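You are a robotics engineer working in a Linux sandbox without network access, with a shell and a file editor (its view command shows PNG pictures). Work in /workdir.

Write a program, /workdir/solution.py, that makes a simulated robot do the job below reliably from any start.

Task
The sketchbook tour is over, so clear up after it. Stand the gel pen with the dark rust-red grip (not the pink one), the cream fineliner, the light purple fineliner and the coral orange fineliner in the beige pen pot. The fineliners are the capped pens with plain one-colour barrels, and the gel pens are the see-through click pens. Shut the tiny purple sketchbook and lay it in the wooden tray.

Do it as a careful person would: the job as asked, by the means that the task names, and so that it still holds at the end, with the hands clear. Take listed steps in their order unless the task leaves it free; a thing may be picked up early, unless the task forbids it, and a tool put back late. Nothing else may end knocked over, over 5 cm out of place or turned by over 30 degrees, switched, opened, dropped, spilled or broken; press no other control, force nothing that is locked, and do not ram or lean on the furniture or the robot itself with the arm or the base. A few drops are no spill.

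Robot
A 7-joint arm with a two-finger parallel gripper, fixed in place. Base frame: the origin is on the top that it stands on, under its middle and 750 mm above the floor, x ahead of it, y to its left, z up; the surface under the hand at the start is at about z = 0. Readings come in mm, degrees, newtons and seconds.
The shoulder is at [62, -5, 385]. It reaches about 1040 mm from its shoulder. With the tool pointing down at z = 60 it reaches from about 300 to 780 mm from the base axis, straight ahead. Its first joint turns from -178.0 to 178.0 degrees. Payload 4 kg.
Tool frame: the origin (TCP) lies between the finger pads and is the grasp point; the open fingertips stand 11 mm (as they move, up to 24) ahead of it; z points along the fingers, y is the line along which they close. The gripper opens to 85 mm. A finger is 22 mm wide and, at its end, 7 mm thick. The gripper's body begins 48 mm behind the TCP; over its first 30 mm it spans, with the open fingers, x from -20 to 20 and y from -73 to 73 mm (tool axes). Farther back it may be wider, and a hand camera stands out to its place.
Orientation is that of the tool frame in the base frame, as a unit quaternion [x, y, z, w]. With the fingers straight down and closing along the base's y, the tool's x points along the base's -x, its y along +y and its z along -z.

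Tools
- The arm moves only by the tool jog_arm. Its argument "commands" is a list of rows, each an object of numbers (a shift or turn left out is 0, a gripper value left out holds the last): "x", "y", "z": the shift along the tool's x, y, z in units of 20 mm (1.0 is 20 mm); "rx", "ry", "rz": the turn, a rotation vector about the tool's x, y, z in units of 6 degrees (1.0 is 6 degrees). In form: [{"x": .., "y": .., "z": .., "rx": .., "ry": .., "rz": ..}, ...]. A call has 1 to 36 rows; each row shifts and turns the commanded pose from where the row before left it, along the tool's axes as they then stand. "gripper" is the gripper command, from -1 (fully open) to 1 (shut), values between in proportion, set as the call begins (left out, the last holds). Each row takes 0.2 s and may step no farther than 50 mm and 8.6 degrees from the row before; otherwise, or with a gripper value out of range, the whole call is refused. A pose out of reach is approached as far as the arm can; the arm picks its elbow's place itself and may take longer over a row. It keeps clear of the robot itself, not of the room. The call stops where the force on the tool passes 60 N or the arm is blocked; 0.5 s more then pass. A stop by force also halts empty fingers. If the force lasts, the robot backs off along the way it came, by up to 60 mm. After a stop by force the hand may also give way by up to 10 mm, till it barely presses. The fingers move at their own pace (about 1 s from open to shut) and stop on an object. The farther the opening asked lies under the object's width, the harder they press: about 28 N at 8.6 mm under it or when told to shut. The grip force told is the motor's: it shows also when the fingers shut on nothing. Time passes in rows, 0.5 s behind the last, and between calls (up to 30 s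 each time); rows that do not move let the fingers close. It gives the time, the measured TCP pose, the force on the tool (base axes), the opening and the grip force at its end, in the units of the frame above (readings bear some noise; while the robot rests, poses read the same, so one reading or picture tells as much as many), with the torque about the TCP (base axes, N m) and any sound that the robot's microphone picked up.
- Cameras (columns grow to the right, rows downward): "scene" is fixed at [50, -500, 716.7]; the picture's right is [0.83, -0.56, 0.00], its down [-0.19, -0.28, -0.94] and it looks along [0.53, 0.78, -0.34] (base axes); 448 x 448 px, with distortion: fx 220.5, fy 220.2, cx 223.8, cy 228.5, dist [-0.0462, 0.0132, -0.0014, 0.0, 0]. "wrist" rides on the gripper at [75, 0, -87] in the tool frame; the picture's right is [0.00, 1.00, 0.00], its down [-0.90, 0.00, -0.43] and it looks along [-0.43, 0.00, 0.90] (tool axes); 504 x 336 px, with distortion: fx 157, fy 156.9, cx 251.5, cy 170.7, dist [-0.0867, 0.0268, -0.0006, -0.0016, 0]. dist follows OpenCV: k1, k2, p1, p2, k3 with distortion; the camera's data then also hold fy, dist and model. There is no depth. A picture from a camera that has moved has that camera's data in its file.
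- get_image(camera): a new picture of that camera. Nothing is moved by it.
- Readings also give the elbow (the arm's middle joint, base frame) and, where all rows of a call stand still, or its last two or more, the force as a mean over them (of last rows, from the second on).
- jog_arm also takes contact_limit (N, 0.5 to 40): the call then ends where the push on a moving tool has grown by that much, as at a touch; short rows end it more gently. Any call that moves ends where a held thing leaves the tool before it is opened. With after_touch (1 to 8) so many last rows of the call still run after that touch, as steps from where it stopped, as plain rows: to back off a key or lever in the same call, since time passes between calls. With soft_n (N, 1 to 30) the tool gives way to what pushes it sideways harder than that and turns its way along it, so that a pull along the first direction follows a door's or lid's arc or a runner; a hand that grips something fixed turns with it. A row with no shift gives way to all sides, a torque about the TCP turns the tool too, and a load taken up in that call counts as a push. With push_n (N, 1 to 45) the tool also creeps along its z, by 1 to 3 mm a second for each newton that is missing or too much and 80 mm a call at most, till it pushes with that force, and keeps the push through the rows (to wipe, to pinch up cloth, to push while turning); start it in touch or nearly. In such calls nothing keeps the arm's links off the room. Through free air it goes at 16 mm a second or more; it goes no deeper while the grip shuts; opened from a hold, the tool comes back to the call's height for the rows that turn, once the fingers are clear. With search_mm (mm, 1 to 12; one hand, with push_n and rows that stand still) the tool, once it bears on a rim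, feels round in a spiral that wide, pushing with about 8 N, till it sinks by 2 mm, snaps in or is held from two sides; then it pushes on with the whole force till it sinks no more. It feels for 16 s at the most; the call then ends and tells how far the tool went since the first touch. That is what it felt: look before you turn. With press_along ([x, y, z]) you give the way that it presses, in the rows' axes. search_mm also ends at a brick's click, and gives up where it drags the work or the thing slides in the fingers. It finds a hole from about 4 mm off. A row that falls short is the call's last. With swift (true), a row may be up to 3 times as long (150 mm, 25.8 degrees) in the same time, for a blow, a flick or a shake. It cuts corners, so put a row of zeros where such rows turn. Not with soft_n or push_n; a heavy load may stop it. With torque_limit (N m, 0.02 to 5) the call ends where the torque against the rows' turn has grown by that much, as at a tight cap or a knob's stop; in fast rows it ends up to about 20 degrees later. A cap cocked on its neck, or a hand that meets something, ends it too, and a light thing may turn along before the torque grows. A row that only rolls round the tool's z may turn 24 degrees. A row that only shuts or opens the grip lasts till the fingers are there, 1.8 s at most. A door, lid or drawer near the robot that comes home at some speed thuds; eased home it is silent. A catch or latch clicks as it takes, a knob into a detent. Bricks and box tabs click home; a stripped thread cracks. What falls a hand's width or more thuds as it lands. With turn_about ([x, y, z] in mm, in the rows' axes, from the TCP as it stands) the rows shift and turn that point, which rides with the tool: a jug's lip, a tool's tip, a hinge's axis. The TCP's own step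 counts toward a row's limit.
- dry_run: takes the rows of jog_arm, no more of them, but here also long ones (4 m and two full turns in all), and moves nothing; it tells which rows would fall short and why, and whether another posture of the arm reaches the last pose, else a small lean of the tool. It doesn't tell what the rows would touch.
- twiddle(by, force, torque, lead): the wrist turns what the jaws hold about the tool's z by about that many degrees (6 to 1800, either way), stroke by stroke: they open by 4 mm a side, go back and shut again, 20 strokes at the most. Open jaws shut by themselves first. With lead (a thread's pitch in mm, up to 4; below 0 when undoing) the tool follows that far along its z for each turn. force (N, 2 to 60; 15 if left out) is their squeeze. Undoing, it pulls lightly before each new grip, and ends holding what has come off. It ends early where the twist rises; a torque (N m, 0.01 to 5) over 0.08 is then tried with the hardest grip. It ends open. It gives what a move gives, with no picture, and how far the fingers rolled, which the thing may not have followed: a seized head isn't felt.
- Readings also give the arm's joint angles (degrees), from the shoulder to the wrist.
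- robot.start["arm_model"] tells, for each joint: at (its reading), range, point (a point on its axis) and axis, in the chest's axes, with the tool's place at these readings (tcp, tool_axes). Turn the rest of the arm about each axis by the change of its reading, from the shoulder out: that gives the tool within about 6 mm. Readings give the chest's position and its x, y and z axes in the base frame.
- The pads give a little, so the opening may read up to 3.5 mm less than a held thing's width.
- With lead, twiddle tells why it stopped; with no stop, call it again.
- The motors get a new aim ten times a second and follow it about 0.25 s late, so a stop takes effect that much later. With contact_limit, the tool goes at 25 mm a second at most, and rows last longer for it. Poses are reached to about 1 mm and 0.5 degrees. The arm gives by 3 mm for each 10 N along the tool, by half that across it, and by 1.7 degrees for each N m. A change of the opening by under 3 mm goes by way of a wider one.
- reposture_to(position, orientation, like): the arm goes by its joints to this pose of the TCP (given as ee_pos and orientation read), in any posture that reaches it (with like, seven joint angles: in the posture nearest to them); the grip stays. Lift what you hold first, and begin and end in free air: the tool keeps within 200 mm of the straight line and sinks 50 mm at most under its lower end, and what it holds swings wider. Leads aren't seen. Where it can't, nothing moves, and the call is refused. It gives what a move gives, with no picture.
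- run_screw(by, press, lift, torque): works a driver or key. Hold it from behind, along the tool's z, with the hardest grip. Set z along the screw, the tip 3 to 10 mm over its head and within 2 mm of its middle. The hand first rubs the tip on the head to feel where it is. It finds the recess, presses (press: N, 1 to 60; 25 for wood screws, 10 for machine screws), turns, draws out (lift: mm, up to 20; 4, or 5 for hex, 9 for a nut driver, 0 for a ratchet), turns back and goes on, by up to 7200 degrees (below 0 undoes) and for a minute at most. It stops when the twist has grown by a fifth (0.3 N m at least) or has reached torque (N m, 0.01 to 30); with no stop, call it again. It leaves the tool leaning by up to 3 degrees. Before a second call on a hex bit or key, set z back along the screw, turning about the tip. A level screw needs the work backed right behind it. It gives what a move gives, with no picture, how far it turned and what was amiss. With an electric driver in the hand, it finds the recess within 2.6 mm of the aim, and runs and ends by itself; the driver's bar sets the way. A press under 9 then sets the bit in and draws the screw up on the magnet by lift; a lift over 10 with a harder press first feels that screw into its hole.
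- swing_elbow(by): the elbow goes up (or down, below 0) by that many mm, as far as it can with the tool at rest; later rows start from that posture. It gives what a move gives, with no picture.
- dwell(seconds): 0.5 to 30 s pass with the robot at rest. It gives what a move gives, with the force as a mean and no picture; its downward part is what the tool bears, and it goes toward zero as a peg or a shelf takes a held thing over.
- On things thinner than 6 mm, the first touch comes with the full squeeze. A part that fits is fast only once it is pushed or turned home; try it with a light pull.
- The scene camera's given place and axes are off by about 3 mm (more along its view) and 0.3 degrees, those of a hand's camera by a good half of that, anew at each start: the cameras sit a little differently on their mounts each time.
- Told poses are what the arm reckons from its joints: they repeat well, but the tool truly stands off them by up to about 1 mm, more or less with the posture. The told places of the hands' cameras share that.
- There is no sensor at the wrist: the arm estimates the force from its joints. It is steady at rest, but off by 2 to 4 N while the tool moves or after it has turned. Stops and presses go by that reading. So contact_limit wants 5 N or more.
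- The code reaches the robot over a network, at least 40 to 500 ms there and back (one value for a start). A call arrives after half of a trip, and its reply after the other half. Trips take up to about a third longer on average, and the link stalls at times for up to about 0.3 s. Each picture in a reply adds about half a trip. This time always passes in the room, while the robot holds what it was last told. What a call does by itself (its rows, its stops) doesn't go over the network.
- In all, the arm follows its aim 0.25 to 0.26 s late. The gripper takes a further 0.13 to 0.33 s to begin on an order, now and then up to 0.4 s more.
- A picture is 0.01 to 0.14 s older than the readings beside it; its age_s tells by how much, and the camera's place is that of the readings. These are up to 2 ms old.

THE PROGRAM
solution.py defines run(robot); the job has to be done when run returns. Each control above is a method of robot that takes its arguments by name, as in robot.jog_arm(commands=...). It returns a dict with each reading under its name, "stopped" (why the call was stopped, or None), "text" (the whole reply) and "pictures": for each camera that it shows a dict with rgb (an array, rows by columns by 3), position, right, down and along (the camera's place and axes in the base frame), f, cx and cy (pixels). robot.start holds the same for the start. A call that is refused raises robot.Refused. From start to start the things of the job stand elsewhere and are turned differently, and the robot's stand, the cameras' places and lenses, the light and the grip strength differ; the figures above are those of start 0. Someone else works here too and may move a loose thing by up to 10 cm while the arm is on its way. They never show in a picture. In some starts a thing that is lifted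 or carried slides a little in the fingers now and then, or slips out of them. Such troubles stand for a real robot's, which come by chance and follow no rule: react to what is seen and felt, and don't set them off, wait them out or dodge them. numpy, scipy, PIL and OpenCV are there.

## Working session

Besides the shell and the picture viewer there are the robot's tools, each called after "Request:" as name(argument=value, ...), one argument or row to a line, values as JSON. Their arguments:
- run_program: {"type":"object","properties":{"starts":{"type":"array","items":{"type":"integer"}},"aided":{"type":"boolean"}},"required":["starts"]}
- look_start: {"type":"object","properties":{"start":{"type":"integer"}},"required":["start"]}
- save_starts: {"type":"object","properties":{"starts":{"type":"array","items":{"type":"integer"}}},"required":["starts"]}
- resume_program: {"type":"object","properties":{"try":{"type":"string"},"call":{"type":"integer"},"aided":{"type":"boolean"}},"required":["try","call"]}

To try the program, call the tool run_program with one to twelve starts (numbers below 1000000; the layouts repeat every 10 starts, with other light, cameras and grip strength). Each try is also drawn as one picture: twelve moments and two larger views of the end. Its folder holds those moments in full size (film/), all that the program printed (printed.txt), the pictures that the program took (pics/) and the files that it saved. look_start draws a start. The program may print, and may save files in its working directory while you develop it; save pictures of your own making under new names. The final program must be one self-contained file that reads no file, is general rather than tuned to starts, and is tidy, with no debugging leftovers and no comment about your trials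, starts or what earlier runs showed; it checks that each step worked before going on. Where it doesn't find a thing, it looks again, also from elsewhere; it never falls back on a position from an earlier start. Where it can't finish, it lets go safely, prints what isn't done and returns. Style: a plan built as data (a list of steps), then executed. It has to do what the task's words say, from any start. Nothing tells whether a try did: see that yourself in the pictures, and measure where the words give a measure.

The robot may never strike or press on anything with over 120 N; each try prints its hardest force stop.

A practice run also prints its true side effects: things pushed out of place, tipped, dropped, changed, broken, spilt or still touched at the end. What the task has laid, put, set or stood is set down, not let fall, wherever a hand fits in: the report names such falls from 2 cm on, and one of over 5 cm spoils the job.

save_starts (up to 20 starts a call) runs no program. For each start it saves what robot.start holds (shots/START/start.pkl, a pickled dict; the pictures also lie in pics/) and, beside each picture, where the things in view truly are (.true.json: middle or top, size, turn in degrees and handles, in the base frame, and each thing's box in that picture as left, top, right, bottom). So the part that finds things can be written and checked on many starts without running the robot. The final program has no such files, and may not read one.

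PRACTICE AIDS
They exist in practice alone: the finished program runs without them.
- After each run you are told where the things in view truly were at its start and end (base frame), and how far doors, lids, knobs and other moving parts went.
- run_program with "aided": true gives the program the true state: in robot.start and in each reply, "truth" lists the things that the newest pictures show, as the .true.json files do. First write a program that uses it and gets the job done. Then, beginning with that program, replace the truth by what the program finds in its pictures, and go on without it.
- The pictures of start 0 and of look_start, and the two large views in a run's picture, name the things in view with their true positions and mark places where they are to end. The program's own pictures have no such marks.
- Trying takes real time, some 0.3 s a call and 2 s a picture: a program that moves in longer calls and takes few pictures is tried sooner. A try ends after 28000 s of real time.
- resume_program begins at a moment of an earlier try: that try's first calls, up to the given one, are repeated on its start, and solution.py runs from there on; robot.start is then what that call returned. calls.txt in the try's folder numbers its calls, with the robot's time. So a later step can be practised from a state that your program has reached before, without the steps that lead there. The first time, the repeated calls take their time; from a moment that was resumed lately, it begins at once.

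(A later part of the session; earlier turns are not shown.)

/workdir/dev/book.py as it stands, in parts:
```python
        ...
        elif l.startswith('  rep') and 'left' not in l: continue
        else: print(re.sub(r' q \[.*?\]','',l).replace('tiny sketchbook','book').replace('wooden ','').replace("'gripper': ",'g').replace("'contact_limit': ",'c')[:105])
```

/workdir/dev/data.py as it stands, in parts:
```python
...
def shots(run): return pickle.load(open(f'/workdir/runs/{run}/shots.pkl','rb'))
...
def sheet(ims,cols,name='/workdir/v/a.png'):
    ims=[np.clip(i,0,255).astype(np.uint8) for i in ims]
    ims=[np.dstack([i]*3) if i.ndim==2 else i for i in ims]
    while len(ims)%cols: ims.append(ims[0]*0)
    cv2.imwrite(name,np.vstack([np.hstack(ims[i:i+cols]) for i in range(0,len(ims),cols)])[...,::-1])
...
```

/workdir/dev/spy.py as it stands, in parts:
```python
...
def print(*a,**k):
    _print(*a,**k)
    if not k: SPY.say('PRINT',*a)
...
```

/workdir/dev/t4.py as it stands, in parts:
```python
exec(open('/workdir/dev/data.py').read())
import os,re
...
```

Request:
run_program(
  starts=[100,103,106,108],
  aided=true,
)

```text
start 100: the program ran to its end; ended at 410 s after 224 calls; force stops 0; side effects: none; picture: runs/016_start100/film.png
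truly, at the start (base frame, mm): gel pen middle [730.0, 280.0, 6.0], turned 38.0 degrees; pen pot middle [409.0, 75.0, 44.0], turned 96.0 degrees; fineliner pen middle [487.0, 272.0, 5.0], turned -33.0 degrees; fineliner pen middle [515.0, 268.0, 5.0], turned -44.0 degrees; fineliner pen middle [497.0, 234.0, 5.0], turned 135.0 degrees; tiny sketchbook cover middle [613.0, 205.0, 18.0], turned to 115.0 degrees (shut 0.0, open 180.0); wooden display tray middle [897.0, 31.0, 9.0], turned -15.0 degrees; watercolour card middle [300.0, 170.0, 0.0], turned -5.0 degrees
truly, at the end (base frame, mm): pen pot middle [409.0, 75.0, 44.0], turned 96.0 degrees; fineliner pen middle [410.0, 52.0, 73.0], turned -151.0 degrees; fineliner pen middle [434.0, 76.0, 75.0], turned -143.0 degrees; tiny sketchbook cover middle [857.0, 42.0, 14.0], turned to -0.0 degrees (shut 0.0, open 180.0); wooden display tray middle [897.0, 31.0, 9.0], turned -15.0 degrees; tiny sketchbook charm middle [886.0, 66.0, 10.0], turned to -0.0 degrees (shut -70.0, open 70.0); gel pen middle [695.0, 232.0, 7.0], turned -132.0 degrees; drawing card middle [900.0, 165.0, 0.0], turned 4.0 degrees; cobalt gel pen middle [657.0, 229.0, 7.0], turned -119.0 degrees; light gel pen middle [719.0, 257.0, 6.0], turned 44.0 degrees; navy gel pen middle [694.0, 261.0, 6.0], turned 46.0 degrees; fineliner pen middle [562.0, 259.0, 5.0], turned -60.0 degrees; drawing card middle [1015.0, 160.0, 0.0], turned -7.0 degrees; tiny notebook cover middle [883.0, 302.0, 7.0], turned to -0.0 degrees (shut 0.0, open 180.0); tiny notebook middle [884.0, 303.0, 3.0], turned -8.0 degrees; tiny notebook charm middle [910.0, 329.0, 5.0], turned to 0.0 degrees (shut -70.0, open 70.0)
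truly, parts that move: tiny sketchbook cover turns from 0 (shut) to 180 (open) degrees: 115 at the start, -0 to 115 on the way, -0 at the end; fourteenth tiny sketchbook leaf turns from 0 (shut) to 180 (open) degrees: -0 at the start, -0 to -0 on the way, 0 at the end; tiny notebook cover turns from 0 (shut) to 180 (open) degrees: -0 at the start, -0 to -0 on the way, -0 at the end; tiny sketchbook charm turns from -70 (shut) to 70 (open) degrees: 0 at the start, -70 to 42.7 on the way, -0 at the end; sky pen button slides from 0 (shut) to 6 (open) mm: -0 at the start, -0 to -0 on the way, -0 at the end; navy pen button slides from 0 (shut) to 6 (open) mm: -0 at the start, -0 to -0 on the way, -0 at the end; rust pen button slides from 0 (shut) to 6 (open) mm: -0 at the start, -0 to -0 on the way, -0 at the end; coral pen button slides from 0 (shut) to 6 (open) mm: -0 at the start, -0 to -0 on the way, -0 at the end
CHAOS A rust-red gel pen [ -5.7 -31.7   0. ]
CHAOS pot [ 13.  -41.1   0. ]
CHAOS C cream fineliner [-84.1 -45.7   0. ]
Setback in 'stand the cream fineliner in the pot': the fingers shut to 0 mm, which is not the cream fineliner
CHAOS A coral fineliner [ 59.2 -34.7   0. ]
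CHAOS C tiny sketchbook [14.8 13.   0. ]
Setback in 'shut the sketchbook': the cover is still open
CHAOS A wooden tray [-60.4 -18.3   0. ]
All done.

start 103: the program ran to its end; ended at 437 s after 223 calls; force stops 0; side effects: none; picture: runs/016_start103/film.png
truly, at the start (base frame, mm): gel pen middle [531.0, 134.0, 6.0], turned -97.0 degrees; pen pot middle [507.0, 578.0, 44.0], turned -158.0 degrees; fineliner pen middle [696.0, 312.0, 5.0], turned -168.0 degrees; fineliner pen middle [674.0, 295.0, 5.0], turned -179.0 degrees; fineliner pen middle [663.0, 332.0, 5.0], turned 0.0 degrees; tiny sketchbook cover middle [560.0, 270.0, 18.0], turned to 115.0 degrees (shut 0.0, open 180.0); wooden display tray middle [318.0, 349.0, 9.0], turned -53.0 degrees; fourteenth tiny sketchbook leaf middle [578.0, 289.0, 9.0], turned to -0.0 degrees (shut 0.0, open 180.0); cobalt gel pen middle [546.0, 222.0, 7.0], turned 106.0 degrees; gel pen middle [521.0, 194.0, 7.0], turned 93.0 degrees; navy gel pen middle [543.0, 173.0, 6.0], turned -89.0 degrees; light gel pen middle [521.0, 158.0, 6.0], turned -92.0 degrees; fineliner pen middle [635.0, 268.0, 5.0], turned 165.0 degrees; pen cap middle [649.0, 319.0, 6.0], turned 165.0 degrees; pen cap middle [664.0, 274.0, 6.0], turned 0.0 degrees; drawing card middle [329.0, 96.0, 0.0], turned -131.0 degrees
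truly, at the end (base frame, mm): pen pot middle [507.0, 578.0, 44.0], turned -158.0 degrees; tiny sketchbook cover middle [319.0, 348.0, 14.0], turned to -0.0 degrees (shut 0.0, open 180.0); wooden display tray middle [319.0, 349.0, 9.0], turned -53.0 degrees; drawing card middle [329.0, 96.0, 0.0], turned -131.0 degrees; gel pen middle [521.0, 194.0, 7.0], turned 93.0 degrees; cobalt gel pen middle [546.0, 222.0, 7.0], turned 106.0 degrees; light gel pen middle [521.0, 158.0, 6.0], turned -92.0 degrees; navy gel pen middle [543.0, 173.0, 6.0], turned -89.0 degrees; drawing card middle [244.0, 18.0, 0.0], turned -142.0 degrees; tiny notebook cover middle [438.0, 10.0, 7.0], turned to -0.0 degrees (shut 0.0, open 180.0); tiny notebook middle [438.0, 10.0, 3.0], turned -143.0 degrees; fineliner pen middle [635.0, 268.0, 5.0], turned 165.0 degrees; pen cap middle [649.0, 319.0, 6.0], turned 165.0 degrees; tin lid middle [354.0, -85.0, 26.0], turned -125.0 degrees; round tin middle [354.0, -85.0, 14.0], turned -125.0 degrees; picture card middle [163.0, -71.0, 0.0], turned -126.0 degrees
truly, parts that move: tiny sketchbook cover turns from 0 (shut) to 180 (open) degrees: 115 at the start, -0 to 115 on the way, -0 at the end; fourteenth tiny sketchbook leaf turns from 0 (shut) to 180 (open) degrees: -0 at the start, -0 to -0 on the way, -0 at the end; tiny notebook cover turns from 0 (shut) to 180 (open) degrees: -0 at the start, -0 to -0 on the way, -0 at the end; tiny sketchbook charm turns from -70 (shut) to 70 (open) degrees: 0 at the start, -70 to 0.2 on the way, -0 at the end; navy pen button slides from 0 (shut) to 6 (open) mm: -0 at the start, -0 to -0 on the way, -0 at the end; sky pen button slides from 0 (shut) to 6 (open) mm: -0 at the start, -0 to -0 on the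 way, -0 at the end; rust pen button slides from 0 (shut) to 6 (open) mm: -0 at the start, -0 to -0 on the way, -0 at the end; cobalt pen button slides from 0 (shut) to 6 (open) mm: -0 at the start, -0 to -0 on the way, -0 at the end
CHAOS A rust-red gel pen [-30.2  78.6   0. ]
CHAOS A cream fineliner [-32.8   0.4   0. ]
CHAOS pot [ 15.8 -42.    0. ]
CHAOS A light purple fineliner [-9.2 52.1  0. ]
CHAOS C coral fineliner [14.7 75.2  0. ]
Setback in 'stand the coral fineliner in the pot': a move fell short
CHAOS A tiny sketchbook [-81.   -9.7   0. ]
CHAOS A wooden tray [  1.2 -59.6   0. ]
All done.

start 106: the program ran to its end; ended at 496 s after 289 calls; force stops 0; side effects: none; picture: runs/016_start106/film.png
truly, at the start (base frame, mm): gel pen middle [531.0, 134.0, 6.0], turned -97.0 degrees; pen pot middle [530.0, 387.0, 44.0], turned 51.0 degrees; fineliner pen middle [696.0, 312.0, 5.0], turned -168.0 degrees; fineliner pen middle [674.0, 295.0, 5.0], turned -179.0 degrees; fineliner pen middle [663.0, 332.0, 5.0], turned 0.0 degrees; tiny sketchbook cover middle [560.0, 270.0, 18.0], turned to 115.0 degrees (shut 0.0, open 180.0); wooden display tray middle [299.0, 405.0, 9.0], turned -115.0 degrees; lamp arm middle [875.0, 142.0, 428.0], turned to -0.0 degrees (shut 0.0, open 50.0); light gel pen middle [521.0, 158.0, 6.0], turned -92.0 degrees; navy gel pen middle [543.0, 173.0, 6.0], turned -89.0 degrees; gel pen middle [521.0, 194.0, 7.0], turned 93.0 degrees; cobalt gel pen middle [546.0, 222.0, 7.0], turned 106.0 degrees; tiny notebook cover middle [438.0, 10.0, 7.0], turned to -0.0 degrees (shut 0.0, open 180.0); fourteenth tiny sketchbook leaf middle [578.0, 289.0, 9.0], turned to -0.0 degrees (shut 0.0, open 180.0); fineliner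 pen middle [635.0, 268.0, 5.0], turned 165.0 degrees
truly, at the end (base frame, mm): gel pen middle [532.0, 403.0, 60.0], turned -14.0 degrees; pen pot middle [529.0, 387.0, 44.0], turned 51.0 degrees; fineliner pen middle [511.0, 402.0, 75.0], turned -7.0 degrees; fineliner pen middle [545.0, 401.0, 71.0], turned 6.0 degrees; fineliner pen middle [511.0, 393.0, 77.0], turned 12.0 degrees; tiny sketchbook cover middle [300.0, 405.0, 14.0], turned to 0.0 degrees (shut 0.0, open 180.0); wooden display tray middle [299.0, 405.0, 9.0], turned -115.0 degrees; rust pen button middle [505.0, 426.0, 119.0], slid to -0.0 (shut 0.0, open 6.0); drawing card middle [329.0, 96.0, 0.0], turned -131.0 degrees; gel pen middle [521.0, 194.0, 7.0], turned 93.0 degrees; cobalt gel pen middle [546.0, 222.0, 7.0], turned 106.0 degrees; light gel pen middle [521.0, 158.0, 6.0], turned -92.0 degrees; navy gel pen middle [543.0, 173.0, 6.0], turned -89.0 degrees; fineliner pen middle [634.0, 268.0, 5.0], turned 166.0 degrees; drawing card middle [244.0, 18.0, 0.0], turned -142.0 degrees; pen cap middle [647.0, 319.0, 6.0], turned 166.0 degrees
truly, parts that move: tiny sketchbook cover turns from 0 (shut) to 180 (open) degrees: 115 at the start, -0 to 115 on the way, 0 at the end; lamp arm turns from 0 (shut) to 50 (open) degrees: -0 at the start, -0 to -0 on the way, -0 at the end; tiny notebook cover turns from 0 (shut) to 180 (open) degrees: -0 at the start, -0 to -0 on the way, -0 at the end; fourteenth tiny sketchbook leaf turns from 0 (shut) to 180 (open) degrees: -0 at the start, -0 to -0 on the way, -0 at the end; rust pen button slides from 0 (shut) to 6 (open) mm: -0 at the start, -0 to -0 on the way, -0 at the end; sky pen button slides from 0 (shut) to 6 (open) mm: -0 at the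 start, -0 to -0 on the way, -0 at the end; coral pen button slides from 0 (shut) to 6 (open) mm: -0 at the start, -0 to -0 on the way, -0 at the end; cobalt pen button slides from 0 (shut) to 6 (open) mm: -0 at the start, -0 to -0 on the way, -0 at the end
CHAOS C cream fineliner [-78.3 -57.2   0. ]
Setback in 'stand the cream fineliner in the pot': the fingers shut to 0 mm, which is not the cream fineliner
CHAOS B light purple fineliner [-36.7  -0.5   0. ]
CHAOS B coral fineliner [23.5 13.7  0. ]
Setback in 'stand the coral fineliner in the pot': a move fell short
CHAOS pot [-46.3 -22.1   0. ]
Setback in 'stand the coral fineliner in the pot': the pen does not go into the pot
CHAOS A wooden tray [  9.1 -35.9   0. ]
CHAOS C tiny sketchbook [-51.3  59.3   0. ]
All done.

start 108: the program ran to its end; ended at 498 s after 237 calls; force stops 0; side effects: none; picture: runs/016_start108/film.png
truly, at the start (base frame, mm): gel pen middle [531.0, 134.0, 6.0], turned -97.0 degrees; pen pot middle [679.0, 716.0, 44.0], turned -161.0 degrees; fineliner pen middle [696.0, 312.0, 5.0], turned -168.0 degrees; fineliner pen middle [674.0, 295.0, 5.0], turned -179.0 degrees; fineliner pen middle [663.0, 332.0, 5.0], turned 0.0 degrees; tiny sketchbook cover middle [560.0, 270.0, 18.0], turned to 115.0 degrees (shut 0.0, open 180.0); wooden display tray middle [357.0, 315.0, 9.0], turned -136.0 degrees; stapler lever middle [492.0, -266.0, 35.0], turned to -9.0 degrees (shut -9.0, open 0.0); tin lid middle [354.0, -85.0, 26.0], turned -125.0 degrees; stapler middle [495.0, -269.0, 17.0], turned -135.0 degrees; round tin middle [354.0, -85.0, 14.0], turned -125.0 degrees; embosser lever middle [402.0, -360.0, 54.0], turned to -14.0 degrees (shut -14.0, open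 0.0); tiny notebook cover middle [438.0, 10.0, 7.0], turned to -0.0 degrees (shut 0.0, open 180.0); fineliner pen middle [659.0, -65.0, 5.0], turned 47.0 degrees; fineliner pen middle [669.0, -43.0, 5.0], turned 46.0 degrees; fineliner pen middle [679.0, -22.0, 5.0], turned 44.0 degrees
truly, at the end (base frame, mm): gel pen middle [682.0, 720.0, 59.0], turned 9.0 degrees; pen pot middle [679.0, 716.0, 44.0], turned -161.0 degrees; fineliner pen middle [682.0, 739.0, 74.0], turned -28.0 degrees; fineliner pen middle [699.0, 728.0, 74.0], turned -36.0 degrees; fineliner pen middle [672.0, 741.0, 76.0], turned -31.0 degrees; tiny sketchbook cover middle [357.0, 315.0, 14.0], turned to -0.0 degrees (shut 0.0, open 180.0); wooden display tray middle [355.0, 315.0, 9.0], turned -136.0 degrees; drawing card middle [329.0, 96.0, 0.0], turned -131.0 degrees; gel pen middle [521.0, 194.0, 7.0], turned 93.0 degrees; cobalt gel pen middle [546.0, 222.0, 7.0], turned 106.0 degrees; light gel pen middle [521.0, 159.0, 6.0], turned -92.0 degrees; navy gel pen middle [543.0, 173.0, 6.0], turned -89.0 degrees; tiny notebook cover middle [438.0, 10.0, 7.0], turned to -0.0 degrees (shut 0.0, open 180.0); tiny notebook middle [438.0, 10.0, 3.0], turned -143.0 degrees; drawing card middle [244.0, 18.0, 0.0], turned -142.0 degrees; fineliner pen middle [634.0, 268.0, 5.0], turned 166.0 degrees
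truly, parts that move: tiny sketchbook cover turns from 0 (shut) to 180 (open) degrees: 115 at the start, -0 to 115 on the way, -0 at the end; stapler lever turns from -9 (shut) to 0 (open) degrees: -9 at the start, -9 to -9 on the way, -9 at the end; embosser lever turns from -14 (shut) to 0 (open) degrees: -14 at the start, -14 to -14 on the way, -14 at the end; tiny notebook cover turns from 0 (shut) to 180 (open) degrees: -0 at the start, -0 to -0 on the way, -0 at the end; fourteenth tiny sketchbook leaf turns from 0 (shut) to 180 (open) degrees: -0 at the start, -0 to -0 on the way, -0 at the end; tiny sketchbook charm turns from -70 (shut) to 70 (open) degrees: 0 at the start, -70 to 0.3 on the way, -0 at the end; navy pen button slides from 0 (shut) to 6 (open) mm: -0 at the start, -0 to -0 on the way, -0 at the end; sky pen button slides from 0 (shut) to 6 (open) mm: -0 at the start, -0 to -0 on the way, -0 at the end
CHAOS A rust-red gel pen [ 28.3 -67.    0. ]
CHAOS pot [-41.5 -27.    0. ]
CHAOS C coral fineliner [-55.9 -43.6   0. ]
Setback in 'stand the coral fineliner in the pot': the fingers shut to 0 mm, which is not the coral fineliner
CHAOS B tiny sketchbook [ 31.3 -64.6   0. ]
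CHAOS A wooden tray [-6.7 13.5  0. ]
All done.
```

```bash
cd /workdir; sed -n '/STEP stand the coral/,/STEP shut/p' runs/016_start106/log.txt | grep -v "choose" | sed "s/'gripper': /g/; s/'contact_limit': /c/; s/ fineliner//" | cut -c1-125 | head -100
```

```text
STEP stand the coral in the pot
PRINT CHAOS B coral [23.5 13.7  0. ]
    find coral 0.48 [663.4 296.5   0. ] az 450.6 c 0 0.2s
    find coral 0.16 [1002.8  549.7    0. ] az 243.5 c 0 0.1s
    find coral 1.00 [662.2 332.    0. ] az 270.2 c 0 0.2s
    find coral 1.00 [662.2 331.4   0. ] az 89.8 c 0 0.1s
    find coral 1.00 [663.4 330.6   0. ] az 270.2 c 0 0.2s
    find coral 0.92 [662.9 330.2   0. ] az 270.4 c 0 0.2s
  rep  191.9 [537.4, 310.8, 330.6] F [0.9, 0.0, -1.2] w 85.3 q [  2  48  -2  87 -67  79 -40]  
  rep  196.0 [592.6, 344.5, 197.5] F [0.1, 0.6, -1.7] w 85.3 q [ 33  52   1  64   0  61 -48]  
  rep  197.2 [600.5, 349.7, 116.7] F [0.3, 0.1, -0.9] w 85.3 q [ 33  62   1  58  -1  60 -48]  
  shot 31 wrist
    find coral 1.00 [663.2 329.2   0. ] az 270.0 c 0 0.2s
  rep  202.2 [663.1, 393.9, 106.5] F [0.7, -0.2, -0.9] w 85.3 q [  33   78    2   23   -2   80 -122]  
  shot 32 wrist
    find coral 1.00 [662.1 327.5   0. ] az 269.9 c 0 0.1s
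  jog {g0.6} 204.4 [663.1, 393.9, 106.3] F [0.9, 0.0, -0.6] w 17.1 q [  33   78    2   23   -2   80 -122]  
  jog  205.7 [685.7, 386.1, 49.0] F [1.0, -0.8, -1.0] w 17.1 q [  32   91    3    2   -3   87 -122]  
  shot 33 wrist
    stays coral False 0.0s
  jog  207.4 [684.4, 391.3, 67.7] F [1.1, 0.2, -2.6] w 17.1 q [  32   90    3    1   -3   88 -122]  {'out of reach, approache
  jog  209.1 [683.1, 397.8, 87.2] F [0.8, 0.1, -1.8] w 17.1 q [  33   88    9    2   -9   89 -123]  {'out of reach, approache
  jog  210.2 [682.3, 398.8, 92.2] F [0.8, -0.1, -1.8] w 17.1 q [  33   87    9    3   -9   89 -123]  {'out of reach, approach
PRINT Setback in 'stand the coral in the pot': a move fell short
  jog  212.9 [680.1, 397.9, 161.2] F [0.4, 0.1, -2.0] w 17.1 q [  33   82   22    1  -22   95 -123]  {'out of reach, approach
  jog {g-1.0} 214.7 [680.4, 397.6, 160.9] F [0.9, -0.3, -1.7] w 85.3 q [  33   82   22    1  -22   95 -123]  
  rep  219.2 [623.7, 360.1, 117.0] F [1.1, 0.2, -1.2] w 85.3 q [ 32  66   0  50   0  65 -49]  
  shot 34 wrist
    find coral 1.00 [663.4 328.5   0. ] az 270.1 c 0 0.2s
  rep  224.2 [662.9, 393.1, 106.5] F [0.4, 0.2, -0.6] w 85.3 q [  34   78    2   23   -2   79 -122]  
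  shot 35 wrist
    find coral 1.00 [662.  327.6   0. ] az 269.8 c 0 0.1s
  jog {g0.6} 226.2 [662.9, 393.1, 106.5] F [0.5, 0.2, -0.5] w 17.1 q [  34   78    2   23   -2   79 -122]  
  jog  227.3 [662.5, 372.7, 48.3] F [0.2, 0.6, -0.7] w 17.1 q [  32   79    3   31   -3   70 -122]  
  shot 36 wrist
    stays coral True 0.0s
  jog  228.2 [662.3, 372.4, 44.3] F [-0.3, 0.6, -1.5] w 17.1 q [  32   80    2   30   -3   70 -121]  
  jog {c6.0} 231.1 [661.9, 373.3, 23.7] F [1.1, -1.4, 1.0] w 17.7 q [  32   81    3   30   -3   69 -121] stopped in row 12: t
  jog  231.9 [661.9, 373.2, 24.6] F [1.4, -1.2, 0.2] w 17.1 q [  32   81    3   30   -3   68 -121]  
  jog {g1.0} 233.2 [662.0, 373.2, 24.6] F [1.6, -1.1, 0.2] w 9.3 q [  32   81    3   30   -3   68 -121]  
  jog  234.2 [661.7, 372.4, 39.8] F [1.5, -0.6, -0.5] w 9.3 q [  32   80    3   31   -3   69 -121]  
  jog  235.5 [661.6, 372.9, 100.0] F [0.6, -0.4, -0.1] w 9.3 q [  32   75    3   31   -3   74 -121]  
PRINT CHAOS pot [-46.3 -22.1   0. ]
  rep  236.5 [681.2, 384.3, 139.9] F [1.6, 0.0, 0.0] w 9.3 q [  32   72    3   30   -3   74 -121]  
  rep  242.6 [508.3, 297.8, 276.1] F [1.5, -0.2, 1.1] w 9.3 q [  1  52  -2  92 -67  78 -32]  
  rep  243.5 [499.5, 298.1, 241.2] F [1.7, 0.6, 2.1] w 9.3 q [  1  56  -2  93 -67  77 -32]  
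  shot 37 wrist
    pen_contrast 0.761 0.0s
    find pen pot 0.75 [529.6 385.5   0. ] az 0.0 c 0 0.1s
  rep  244.7 [507.5, 298.7, 275.6] F [0.9, 0.3, 0.5] w 9.3 q [  1  52  -2  93 -67  77 -32]  
  rep  249.4 [460.0, 347.6, 253.8] F [-0.5, -0.8, -0.1] w 9.3 q [40 34 -2 89  1 51 -1]  
  rep  250.3 [435.5, 326.6, 212.1] F [1.2, 0.1, 0.5] w 9.3 q [40 37 -2 92  1 51 -1]  
  shot 38 wrist
    find pen pot 0.89 [529.5 387.9   0. ] az 0.0 c 0 0.2s
  rep  251.6 [460.4, 348.0, 255.0] F [1.0, -0.2, -0.1] w 9.3 q [40 34 -2 89  1 51 -1]  
  rep  256.4 [555.6, 320.2, 278.2] F [1.6, 0.1, 0.5] w 9.3 q [  3  56  -1  81 -67  80 -40]  
  rep  257.3 [547.9, 319.8, 241.0] F [1.4, -0.1, 2.7] w 9.3 q [  3  60  -2  81 -67  80 -40]  
  shot 39 wrist
    pen_contrast 0.493 0.0s
    find pen pot 0.93 [529.5 385.8   0. ] az 0.0 c 0 0.0s
  jog  259.1 [509.0, 395.1, 231.5] F [1.0, -0.3, 1.5] w 9.3 q [ 10  59  -5  87 -73  71 -36]  
  jog {c7} 262.0 [511.2, 393.0, 173.7] F [-0.3, 0.1, -0.1] w 9.3 q [  9  66  -5  85 -73  69 -32]  
  jog {c6.0} 264.5 [511.5, 393.1, 158.3] F [0.6, 0.0, 1.2] w 9.3 q [ 10  68  -4  84 -74  70 -31] stopped in row 10: the force
  shot 40 wrist
    pen_contrast 0.356 0.0s
  jog  266.2 [510.0, 395.0, 230.7] F [-0.5, -0.5, 0.0] w 9.3 q [ 10  59  -5  87 -73  71 -37]  
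  jog  267.4 [547.8, 319.6, 241.5] F [0.4, -0.1, -0.2] w 9.3 q [  3  60  -2  81 -67  79 -40]  
  rep  268.4 [556.1, 320.1, 278.0] F [0.0, -0.5, -1.1] w 9.3 q [  3  56  -2  81 -67  79 -40]  
  rep  273.1 [505.1, 368.4, 253.3] F [-0.3, 0.7, -1.1] w 9.3 q [39 40  0 78  0 57  0]  
  rep  274.0 [482.2, 348.8, 212.3] F [1.1, 0.6, -0.7] w 9.3 q [39 43  0 81  0 57  0]  
  shot 41 wrist
    find pen pot 0.78 [529.2 388.1   0. ] az 0.0 c 0 0.2s
  rep  275.4 [506.1, 367.7, 253.7] F [0.1, 0.3, -1.1] w 9.3 q [39 40  0 78  0 57  0]  
  rep  280.1 [555.4, 320.1, 277.8] F [1.0, 0.1, -0.3] w 9.3 q [  3  56  -2  81 -67  80 -39]  
  rep  281.0 [547.3, 320.0, 240.9] F [0.3, -0.1, 0.4] w 9.3 q [  3  60  -2  81 -67  79 -39]  
  shot 42 wrist
    pen_contrast 0.526 0.0s
    find pen pot 0.81 [529.4 386.4   0. ] az 0.0 c 0 0.0s
  jog  282.9 [520.6, 398.7, 231.6] F [1.1, -0.7, 0.6] w 9.3 q [ 10  60  -5  84 -72  71 -38]  
  jog {c7} 285.8 [521.2, 395.6, 173.7] F [-0.6, -0.2, -1.1] w 9.3 q [ 10  67  -4  82 -73  70 -33]  
  jog {c6.0} 289.0 [522.4, 395.4, 149.9] F [0.2, 0.5, 2.9] w 9.3 q [  9  70  -5  81 -74  70 -32] stopped in row 13: the force
  shot 43 wrist
    pen_contrast 0.107 0.0s
  jog  290.9 [519.9, 397.5, 231.4] F [0.5, 0.9, -0.9] w 9.3 q [  9  60  -5  84 -72  71 -38]  
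  jog  292.0 [548.0, 320.2, 239.9] F [-1.0, 0.1, 0.2] w 9.3 q [  2  60  -3  80 -66  79 -40]  
  rep  293.1 [555.7, 320.3, 276.4] F [-0.8, 0.2, -0.4] w 9.3 q [  2  56  -3  80 -66  79 -40]  
  rep  297.8 [505.6, 368.7, 253.2] F [-0.2, 0.2, -0.7] w 9.3 q [40 40  0 78  0 56  0]  
  rep  298.6 [481.7, 349.0, 212.6] F [-0.3, 0.3, 0.0] w 9.3 q [40 43  0 80  0 57  0]  
  shot 44 wrist
    find pen pot 0.80 [530.2 387.8   0. ] az 0.0 c 0 0.2s
  rep  300.0 [504.8, 368.8, 254.2] F [0.5, 1.1, -0.2] w 9.3 q [40 40  0 78  0 57  0]  
  rep  304.7 [556.0, 319.5, 277.6] F [-0.3, 0.5, 0.6] w 9.3 q [  3  56  -2  80 -67  80 -40]  
  rep  305.7 [548.3, 319.2, 241.2] F [-0.6, -0.7, 1.3] w 9.3 q [  3  60  -2  80 -67  80 -40]  
  shot 45 wrist
    pen_contrast 0.563 0.0s
    find pen pot 0.85 [529.2 384.7   0. ] az 0.0 c 0 0.1s
  jog  307.4 [534.9, 402.4, 230.1] F [-0.1, -0.1, -0.7] w 9.3 q [ 10  61  -5  80 -72  72 -41]  
  jog {c7} 310.4 [536.5, 398.8, 174.3] F [-0.2, 1.2, 0.5] w 9.3 q [ 10  68  -4  78 -73  72 -36]  
  jog {c6.0} 313.0 [536.3, 398.7, 158.0] F [-1.4, -0.4, 1.4] w 9.3 q [ 10  70  -4  78 -73  71 -35] stopped in row 11: the for
  shot 46 wrist
```

```bash
cd /workdir; sed -n '/STEP stand the coral/,/STEP shut/p' runs/016_start106/log.txt | grep -B2 "pen_contrast" | grep -A2 "limit" | cut -c1-100; python - <<'E'
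exec(open('dev/data.py').read())
S=shots('016_start106')
ims=[]
for i in (39,40,43,46,49,57):
    im=cv2.resize(S[i]['pic']['rgb'][0:200,152:352],None,fx=2.4,fy=2.4,interpolation=cv2.INTER_CUBIC);  cv2.putText(im,str(i),(5,20),0,.7,(255,255,0),2); ims.append(im)
sheet(ims,3)
E
grep -h -B2 pen_contrast runs/01[056]_start*/log.txt | grep -A2 limit | grep contrast | awk '{print $2}' | sort -n | tr '\n' ' '
```

```text
  jog {'contact_limit': 6.0} 264.5 [511.5, 393.1, 158.3] F [0.6, 0.0, 1.2] w 9.3 q [ 10  68  -4  84 
  shot 40 wrist
    pen_contrast 0.356 0.0s
--
  jog {'contact_limit': 6.0} 289.0 [522.4, 395.4, 149.9] F [0.2, 0.5, 2.9] w 9.3 q [  9  70  -5  81 
  shot 43 wrist
    pen_contrast 0.107 0.0s
--
  jog {'contact_limit': 6.0} 313.0 [536.3, 398.7, 158.0] F [-1.4, -0.4, 1.4] w 9.3 q [ 10  70  -4  7
  shot 46 wrist
    pen_contrast 0.314 0.0s
--
  jog {'contact_limit': 6.0} 386.9 [511.2, 392.1, 129.5] F [-0.2, -0.5, 1.1] w 9.3 q [  9  71  -5  8
  shot 52 wrist
    pen_contrast 0.006 0.0s
0.000 0.001 0.001 0.001 0.001 0.001 0.001 0.001 0.001 0.002 0.002 0.002 0.002 0.002 0.002 0.002 0.002 0.002 0.002 0.002 0.002 0.002 0.002 0.002 0.002 0.002 0.003 0.003 0.003 0.003 0.003 0.003 0.003 0.003 0.003 0.003 0.003 0.003 0.003 0.003 0.003 0.003 0.003 0.003 0.004 0.004 0.004 0.004 0.004 0.004 0.005 0.005 0.005 0.005 0.005 0.005 0.005 0.006 0.006 0.006 0.006 0.006 0.006 0.006 0.007 0.007 0.007 0.008 0.009 0.009 0.011 0.011 0.012 0.013 0.013 0.021 0.107 0.314 0.356 
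```

View /workdir/v/a.png

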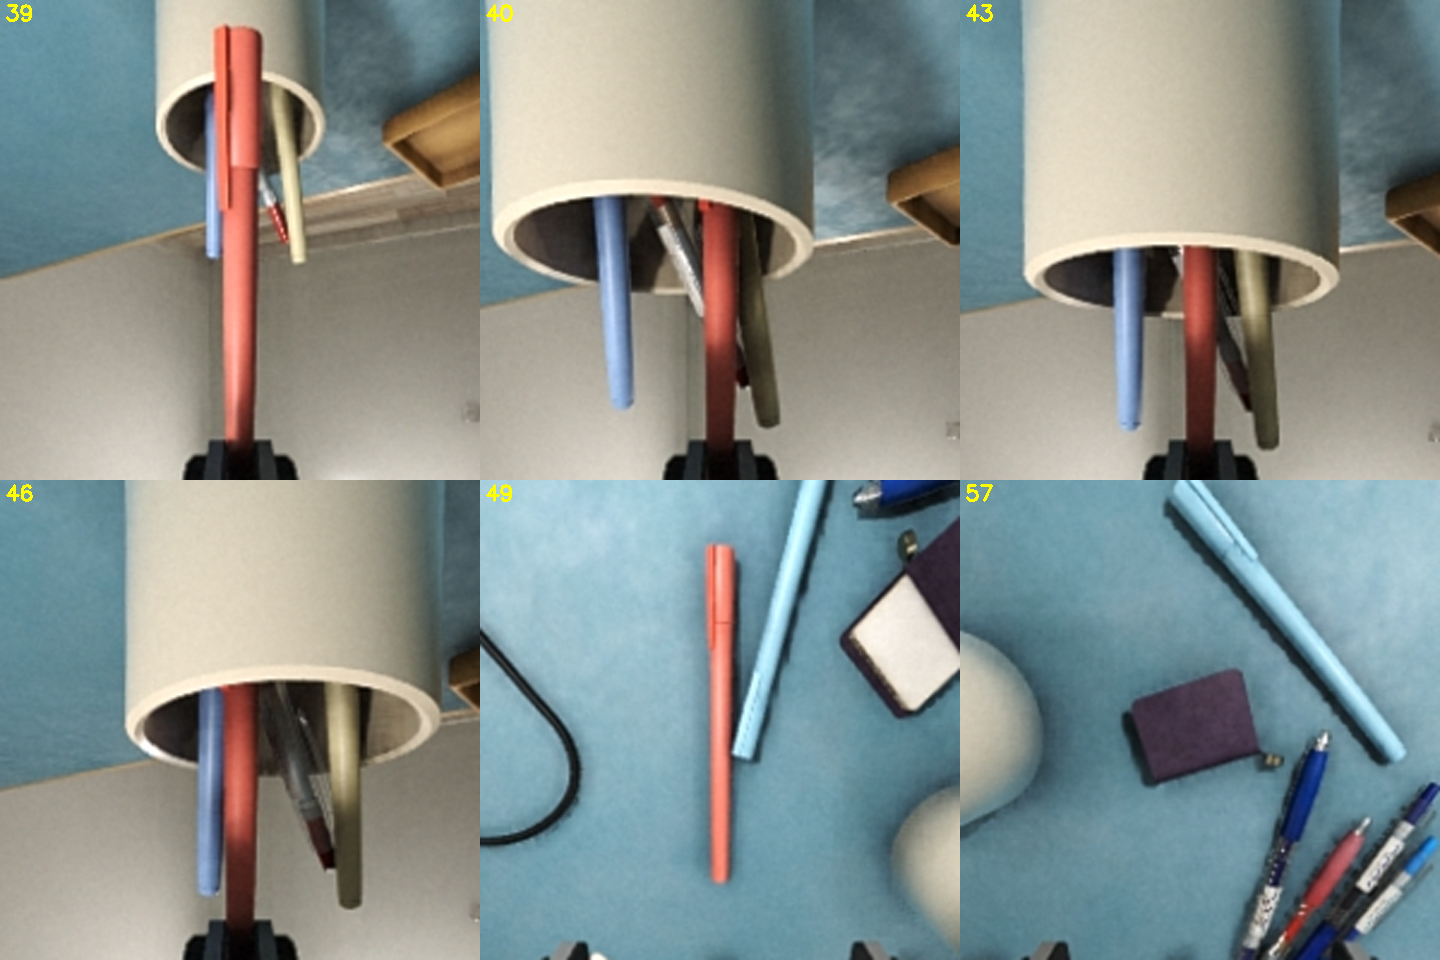

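```bash
cd /workdir; cat > dev/depth.py <<'E'
import re,glob,sys
for f in sorted(sum([glob.glob(f'/workdir/runs/{p}_start*/log.txt') for p in sys.argv[1:]],[])):
    L=open(f).read().splitlines(); out=[]
    for i,l in enumerate(L):
        if "'contact_limit': 7" in l:
            z=lambda l:float(re.search(r'\[(.*?)\]',l)[1].split(',')[2])
            if 'stopped' in l: out.append('RIM'); continue
            j=i+1; o=[]
            while 'shot' not in L[j]:
                if 'limit' in L[j]: o.append(f"{z(L[j])-z(l)+48:.0f}{'*' if 'stopped' in L[j] else ''}")
                j+=1
            out.append('>'.join(o))
    print(f.split('/')[3],*out)
E
python dev/depth.py 008 010 015 016
```

```text
008_start17 3 2 5 5
008_start18 4 3 4 5
008_start19 2 4 4 4
008_start25 2 4 2 3
008_start28 2 3 3 5
008_start30 4 4 4 4
010_start100 2 3 4 4
010_start101 2 4 3 4
010_start102 4 4 1 4
010_start103 1 4 2 2
010_start104 2 2 4 4
010_start105 4 2 2 4
010_start106 5 3 3 3
010_start107 5 4 4 4
010_start108 4 3 4 2
010_start109 4 4 4 4
015_start100 5 4 3 4
015_start101 2 1 2 1
015_start102 5 4 2 4
015_start105 3 4 3 4
015_start109 3 4 3 2
016_start100 3 2 4 3
016_start103 4 2 3 3
016_start106 3 4 3 33* 24* 32* 3
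016_start108 5 4 4 4
```

```bash
cd /workdir; (cat src/*.py dev/spy.py; echo "MODES=['slip'];SALT=0;PSLIP=0.7"; cat dev/chaos.py) > solution.py
```

```text
(no output)
```

Request:
run_program(
  starts=[100,104,107,109],
  aided=true,
)

```text
start 100: the program ran to its end; ended at 546 s after 293 calls; force stops 0; side effects: none; picture: runs/017_start100/film.png
truly, at the start (base frame, mm): gel pen middle [730.0, 280.0, 6.0], turned 38.0 degrees; pen pot middle [409.0, 75.0, 44.0], turned 96.0 degrees; fineliner pen middle [487.0, 272.0, 5.0], turned -33.0 degrees; fineliner pen middle [515.0, 268.0, 5.0], turned -44.0 degrees; fineliner pen middle [497.0, 234.0, 5.0], turned 135.0 degrees; tiny sketchbook cover middle [613.0, 205.0, 18.0], turned to 115.0 degrees (shut 0.0, open 180.0); wooden display tray middle [897.0, 31.0, 9.0], turned -15.0 degrees; watercolour card middle [300.0, 170.0, 0.0], turned -5.0 degrees
truly, at the end (base frame, mm): pen pot middle [408.0, 75.0, 44.0], turned 97.0 degrees; fineliner pen middle [484.0, 279.0, 5.0], turned -36.0 degrees; fineliner pen middle [410.0, 51.0, 74.0], turned 100.0 degrees; tiny sketchbook cover middle [857.0, 43.0, 14.0], turned to -0.0 degrees (shut 0.0, open 180.0); wooden display tray middle [897.0, 31.0, 9.0], turned -15.0 degrees; tiny sketchbook charm middle [887.0, 66.0, 10.0], turned to -0.0 degrees (shut -70.0, open 70.0); gel pen middle [695.0, 232.0, 7.0], turned -132.0 degrees; drawing card middle [900.0, 165.0, 0.0], turned 4.0 degrees; cobalt gel pen middle [657.0, 229.0, 7.0], turned -119.0 degrees; light gel pen middle [719.0, 257.0, 6.0], turned 43.0 degrees; navy gel pen middle [694.0, 261.0, 6.0], turned 46.0 degrees; fineliner pen middle [562.0, 259.0,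 5.0], turned -60.0 degrees; drawing card middle [1015.0, 160.0, 0.0], turned -7.0 degrees; tiny notebook cover middle [883.0, 302.0, 7.0], turned to -0.0 degrees (shut 0.0, open 180.0); tiny notebook middle [884.0, 303.0, 3.0], turned -8.0 degrees; tiny notebook charm middle [910.0, 329.0, 5.0], turned to 0.0 degrees (shut -70.0, open 70.0)
truly, parts that move: tiny sketchbook cover turns from 0 (shut) to 180 (open) degrees: 115 at the start, -0 to 115 on the way, -0 at the end; fourteenth tiny sketchbook leaf turns from 0 (shut) to 180 (open) degrees: -0 at the start, -0 to -0 on the way, -0 at the end; tiny notebook cover turns from 0 (shut) to 180 (open) degrees: -0 at the start, -0 to -0 on the way, -0 at the end; tiny sketchbook charm turns from -70 (shut) to 70 (open) degrees: 0 at the start, -70 to 0.2 on the way, -0 at the end; sky pen button slides from 0 (shut) to 6 (open) mm: -0 at the start, -0 to -0 on the way, -0 at the end; navy pen button slides from 0 (shut) to 6 (open) mm: -0 at the start, -0 to -0 on the way, -0 at the end; rust pen button slides from 0 (shut) to 6 (open) mm: -0 at the start, -0 to -0 on the way, -0 at the end; coral pen button slides from 0 (shut) to 6 (open) mm: -0 at the start, -0 to -0 on the way, -0 at the end
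CHAOS slip rust-red gel pen [302.0, 124.9, 312.8]
Setback in 'stand the rust-red gel pen in the pot': a move was stopped (the held thing left the tool)
CHAOS slip cream fineliner [510.7, 308.2, 40.4]
CHAOS slip light purple fineliner [378.0, 147.0, 345.7]
Setback in 'stand the light purple fineliner in the pot': a move was stopped (the held thing left the tool)
CHAOS slip coral fineliner [292.4, 118.4, 165.5]
Setback in 'stand the coral fineliner in the pot': the coral fineliner does not show in the pot
All done.

start 104: the program ran to its end; ended at 803 s after 434 calls; force stops 0; side effects: none; picture: runs/017_start104/film.png
truly, at the start (base frame, mm): gel pen middle [531.0, 134.0, 6.0], turned -97.0 degrees; pen pot middle [475.0, 511.0, 44.0], turned 99.0 degrees; fineliner pen middle [696.0, 312.0, 5.0], turned -168.0 degrees; fineliner pen middle [674.0, 295.0, 5.0], turned -179.0 degrees; fineliner pen middle [663.0, 332.0, 5.0], turned 0.0 degrees; tiny sketchbook cover middle [560.0, 270.0, 18.0], turned to 115.0 degrees (shut 0.0, open 180.0); wooden display tray middle [251.0, 254.0, 9.0], turned 99.0 degrees; gel pen middle [521.0, 194.0, 7.0], turned 93.0 degrees; cobalt gel pen middle [546.0, 222.0, 7.0], turned 106.0 degrees; navy gel pen middle [543.0, 173.0, 6.0], turned -89.0 degrees; light gel pen middle [521.0, 158.0, 6.0], turned -92.0 degrees; fourteenth tiny sketchbook leaf middle [578.0, 289.0, 9.0], turned to -0.0 degrees (shut 0.0, open 180.0); fineliner pen middle [635.0, 268.0, 5.0], turned 165.0 degrees; pen cap middle [664.0, 274.0, 6.0], turned 0.0 degrees; pen cap middle [649.0, 319.0, 6.0], turned 165.0 degrees; drawing card middle [329.0, 96.0, 0.0], turned -131.0 degrees
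truly, at the end (base frame, mm): gel pen middle [472.0, 520.0, 59.0], turned 49.0 degrees; pen pot middle [472.0, 515.0, 44.0], turned 96.0 degrees; fineliner pen middle [456.0, 530.0, 74.0], turned -43.0 degrees; fineliner pen middle [477.0, 537.0, 73.0], turned 17.0 degrees; fineliner pen middle [448.0, 523.0, 76.0], turned -103.0 degrees; tiny sketchbook cover middle [248.0, 297.0, 14.0], turned to -0.0 degrees (shut 0.0, open 180.0); wooden display tray middle [249.0, 252.0, 9.0], turned 100.0 degrees; drawing card middle [329.0, 96.0, 0.0], turned -131.0 degrees; gel pen middle [521.0, 194.0, 7.0], turned 93.0 degrees; cobalt gel pen middle [546.0, 222.0, 7.0], turned 106.0 degrees; light gel pen middle [521.0, 159.0, 6.0], turned -91.0 degrees; drawing card middle [244.0, 18.0, 0.0], turned -142.0 degrees; navy gel pen middle [543.0, 173.0, 6.0], turned -89.0 degrees; tiny notebook cover middle [438.0, 10.0, 7.0], turned to -0.0 degrees (shut 0.0, open 180.0); fineliner pen middle [635.0, 268.0, 5.0], turned 165.0 degrees; tin lid middle [354.0, -85.0, 26.0], turned -125.0 degrees
truly, parts that move: tiny sketchbook cover turns from 0 (shut) to 180 (open) degrees: 115 at the start, -0 to 115 on the way, -0 at the end; fourteenth tiny sketchbook leaf turns from 0 (shut) to 180 (open) degrees: -0 at the start, -0 to -0 on the way, -0 at the end; tiny notebook cover turns from 0 (shut) to 180 (open) degrees: -0 at the start, -0 to -0 on the way, -0 at the end; tiny sketchbook charm turns from -70 (shut) to 70 (open) degrees: 0 at the start, -70 to 0.2 on the way, -0 at the end; sky pen button slides from 0 (shut) to 6 (open) mm: -0 at the start, -0 to -0 on the way, -0 at the end; rust pen button slides from 0 (shut) to 6 (open) mm: -0 at the start, -0 to -0 on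 the way, -0 at the end; navy pen button slides from 0 (shut) to 6 (open) mm: -0 at the start, -0 to -0 on the way, -0 at the end; cobalt pen button slides from 0 (shut) to 6 (open) mm: -0 at the start, -0 to -0 on the way, -0 at the end
CHAOS slip rust-red gel pen [603.5, 128.6, 142.6]
Setback in 'stand the rust-red gel pen in the pot': a move was stopped (the held thing left the tool)
CHAOS slip cream fineliner [704.6, 270.9, 40.3]
Setback in 'stand the cream fineliner in the pot': a move was stopped (the held thing left the tool)
CHAOS slip coral fineliner [662.9, 373.2, 100.4]
Setback in 'stand the coral fineliner in the pot': the coral fineliner does not show in the pot
Setback in 'stand the coral fineliner in the pot': the pen does not go into the pot
Setback in 'stand the coral fineliner in the pot': the pen does not go into the pot
Setback in 'stand the coral fineliner in the pot': the pen does not go into the pot
All done.

start 107: the program ran to its end; ended at 394 s after 233 calls; force stops 0; side effects: none; picture: runs/017_start107/film.png
truly, at the start (base frame, mm): gel pen middle [531.0, 134.0, 6.0], turned -97.0 degrees; pen pot middle [563.0, 550.0, 44.0], turned -150.0 degrees; fineliner pen middle [696.0, 312.0, 5.0], turned -168.0 degrees; fineliner pen middle [674.0, 295.0, 5.0], turned -179.0 degrees; fineliner pen middle [663.0, 332.0, 5.0], turned 0.0 degrees; tiny sketchbook cover middle [560.0, 270.0, 18.0], turned to 115.0 degrees (shut 0.0, open 180.0); wooden display tray middle [216.0, 287.0, 9.0], turned -73.0 degrees
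truly, at the end (base frame, mm): gel pen middle [572.0, 556.0, 60.0], turned 25.0 degrees; pen pot middle [563.0, 550.0, 44.0], turned -150.0 degrees; fineliner pen middle [560.0, 563.0, 68.0], turned -79.0 degrees; fineliner pen middle [580.0, 427.0, 5.0], turned 3.0 degrees; fineliner pen middle [550.0, 570.0, 76.0], turned 6.0 degrees; tiny sketchbook cover middle [210.0, 309.0, 14.0], turned to -0.0 degrees (shut 0.0, open 180.0); tiny sketchbook middle [209.0, 310.0, 8.0], turned 17.0 degrees; wooden display tray middle [216.0, 287.0, 9.0], turned -73.0 degrees; drawing card middle [329.0, 96.0, 0.0], turned -131.0 degrees; gel pen middle [521.0, 194.0, 7.0], turned 93.0 degrees; cobalt gel pen middle [546.0, 222.0, 7.0], turned 106.0 degrees; light gel pen middle [521.0, 159.0, 6.0], turned -92.0 degrees; drawing card middle [244.0, 18.0, 0.0], turned -142.0 degrees; navy gel pen middle [543.0, 173.0, 6.0], turned -89.0 degrees; tiny notebook cover middle [438.0, 10.0, 7.0], turned to -0.0 degrees (shut 0.0, open 180.0); pen cap middle [583.0, 370.0, 6.0], turned 3.0 degrees
truly, parts that move: tiny sketchbook cover turns from 0 (shut) to 180 (open) degrees: 115 at the start, -0 to 115 on the way, -0 at the end; fourteenth tiny sketchbook leaf turns from 0 (shut) to 180 (open) degrees: -0 at the start, -0 to -0 on the way, -0 at the end; tiny notebook cover turns from 0 (shut) to 180 (open) degrees: -0 at the start, -0 to -0 on the way, -0 at the end; tiny sketchbook charm turns from -70 (shut) to 70 (open) degrees: 0 at the start, -70 to 0.1 on the way, -0 at the end; navy pen button slides from 0 (shut) to 6 (open) mm: -0 at the start, -0 to -0 on the way, -0 at the end; sky pen button slides from 0 (shut) to 6 (open) mm: -0 at the start, -0 to -0 on the way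, -0 at the end; rust pen button slides from 0 (shut) to 6 (open) mm: -0 at the start, -0 to -0 on the way, -0 at the end; cobalt pen button slides from 0 (shut) to 6 (open) mm: -0 at the start, -0 to -0 on the way, -0 at the end
CHAOS slip rust-red gel pen [602.7, 127.8, 142.4]
Setback in 'stand the rust-red gel pen in the pot': a move was stopped (the held thing left the tool)
CHAOS slip cream fineliner [703.0, 270.4, 100.1]
Setback in 'stand the cream fineliner in the pot': a move was stopped (the held thing left the tool)
CHAOS slip light purple fineliner [563.7, 486.0, 254.9]
All done.

start 109: the program ran to its end; ended at 500 s after 275 calls; force stops 0; side effects: none; picture: runs/017_start109/film.png
truly, at the start (base frame, mm): gel pen middle [531.0, 134.0, 6.0], turned -97.0 degrees; pen pot middle [330.0, 414.0, 44.0], turned -157.0 degrees; fineliner pen middle [696.0, 312.0, 5.0], turned -168.0 degrees; fineliner pen middle [674.0, 295.0, 5.0], turned -179.0 degrees; fineliner pen middle [663.0, 332.0, 5.0], turned 0.0 degrees; tiny sketchbook cover middle [560.0, 270.0, 18.0], turned to 115.0 degrees (shut 0.0, open 180.0); wooden display tray middle [160.0, 288.0, 9.0], turned -165.0 degrees; tin lid middle [354.0, -85.0, 26.0], turned -125.0 degrees; stapler lever middle [492.0, -266.0, 35.0], turned to -9.0 degrees (shut -9.0, open 0.0); tiny notebook cover middle [438.0, 10.0, 7.0], turned to -0.0 degrees (shut 0.0, open 180.0); round tin middle [354.0, -85.0, 14.0], turned -125.0 degrees; fineliner pen middle [659.0, -65.0, 5.0], turned 47.0 degrees; stapler middle [495.0, -269.0, 17.0], turned -135.0 degrees; fineliner pen middle [669.0, -43.0, 5.0], turned 46.0 degrees; fineliner pen middle [679.0, -22.0, 5.0], turned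 44.0 degrees; embosser lever middle [402.0, -360.0, 54.0], turned to -14.0 degrees (shut -14.0, open 0.0)
truly, at the end (base frame, mm): gel pen middle [334.0, 422.0, 60.0], turned 163.0 degrees; pen pot middle [330.0, 414.0, 44.0], turned -157.0 degrees; fineliner pen middle [316.0, 430.0, 73.0], turned 33.0 degrees; fineliner pen middle [339.0, 438.0, 75.0], turned 27.0 degrees; fineliner pen middle [308.0, 423.0, 74.0], turned 30.0 degrees; tiny sketchbook cover middle [158.0, 290.0, 14.0], turned to -0.0 degrees (shut 0.0, open 180.0); tiny sketchbook middle [158.0, 289.0, 8.0], turned 105.0 degrees; wooden display tray middle [162.0, 288.0, 9.0], turned -165.0 degrees; rust pen button middle [312.0, 457.0, 115.0], slid to -0.0 (shut 0.0, open 6.0); drawing card middle [329.0, 96.0, 0.0], turned -131.0 degrees; drawing card middle [244.0, 18.0, 0.0], turned -142.0 degrees; gel pen middle [521.0, 194.0, 7.0], turned 93.0 degrees; light gel pen middle [522.0, 158.0, 4.0], turned -90.0 degrees; cobalt gel pen middle [546.0, 222.0, 7.0], turned 106.0 degrees; navy gel pen middle [543.0, 173.0, 6.0], turned -89.0 degrees; tin lid middle [354.0, -85.0, 26.0], turned -125.0 degrees
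truly, parts that move: tiny sketchbook cover turns from 0 (shut) to 180 (open) degrees: 115 at the start, -0 to 115 on the way, -0 at the end; stapler lever turns from -9 (shut) to 0 (open) degrees: -9 at the start, -9 to -9 on the way, -9 at the end; tiny notebook cover turns from 0 (shut) to 180 (open) degrees: -0 at the start, -0 to -0 on the way, -0 at the end; embosser lever turns from -14 (shut) to 0 (open) degrees: -14 at the start, -14 to -14 on the way, -14 at the end; fourteenth tiny sketchbook leaf turns from 0 (shut) to 180 (open) degrees: -0 at the start, -0 to -0 on the way, 0 at the end; tiny sketchbook charm turns from -70 (shut) to 70 (open) degrees: 0 at the start, -70 to 0.1 on the way, -0 at the end; sky pen button slides from 0 (shut) to 6 (open) mm: -0 at the start, -0 to -0 on the way, -0 at the end; rust pen button slides from 0 (shut) to 6 (open) mm: -0 at the start, -0 to -0 on the way, -0 at the end
CHAOS slip rust-red gel pen [578.5, 127.7, 41.4]
Setback in 'stand the rust-red gel pen in the pot': the pen has swung round in the fingers
CHAOS slip cream fineliner [705.4, 270.4, 100.4]
Setback in 'stand the cream fineliner in the pot': a move was stopped (the held thing left the tool)
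CHAOS slip light purple fineliner [676.6, 238.0, 101.8]
Setback in 'stand the light purple fineliner in the pot': the light purple fineliner does not show in the pot
CHAOS slip tiny sketchbook [579.8, 291.4, 95.4]
Setback in 'lay the sketchbook in the tray': a move was stopped (the held thing left the tool)
All done.
```

```bash
cd /workdir; python dev/depth.py 017; for s in 100 104 107 109; do grep -h "standing" runs/017_start$s/log.txt | awk '{printf "%s %s; ", $2, $(NF-1)}'; echo; done; grep -h standing runs/01[056]_start*/log.txt | awk '{print $2,$(NF-1)}' | sort | uniq -c | awk '{printf "%s:%sx%s ",$2,$3,$1}'; echo; grep -B1 "standing cream" runs/017_start100/log.txt;  grep -B1 "standing light" runs/017_start107/log.txt; grep -B2 pen_contrast runs/017_start104/log.txt | grep -A1 limit | grep shot | tr '\n' ' '
```

```text
017_start100 3 4 3 4 5
017_start104 2 4 3 4 2
017_start107 4 4 2 1
017_start109 1 4 3 1 4
rust-red 1.00; cream 0.99; light 1.00; coral 0.52; coral 0.23; coral 1.00; 
rust-red 1.00; cream 1.00; light 0.98; coral 0.41; coral 0.30; coral 1.00; 
rust-red 0.98; cream 0.99; light 0.00; light 0.62; coral 1.00; 
rust-red 0.98; cream 1.00; light 0.00; light 0.03; light 1.00; coral 1.00; 
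coral:1.00x19 cream:0.96x1 cream:0.99x1 cream:1.00x17 light:0.88x1 light:0.97x1 light:0.98x2 light:0.99x1 light:1.00x14 rust-red:0.83x1 rust-red:0.84x1 rust-red:0.88x1 rust-red:0.89x1 rust-red:0.90x3 rust-red:0.92x1 rust-red:0.93x2 rust-red:0.94x2 rust-red:0.95x3 rust-red:0.96x4 
  shot 24 wrist
    standing cream fineliner 0.99 0.0s
  shot 39 wrist
    standing light purple fineliner 0.00 0.0s
--
    find pen pot 0.86 [563.6 551.3   0. ] az 0.0 c 0 0.2s
    standing light purple fineliner 0.62 0.0s
  shot 14 wrist   shot 30 wrist   shot 36 wrist   shot 42 wrist   shot 86 wrist 
```

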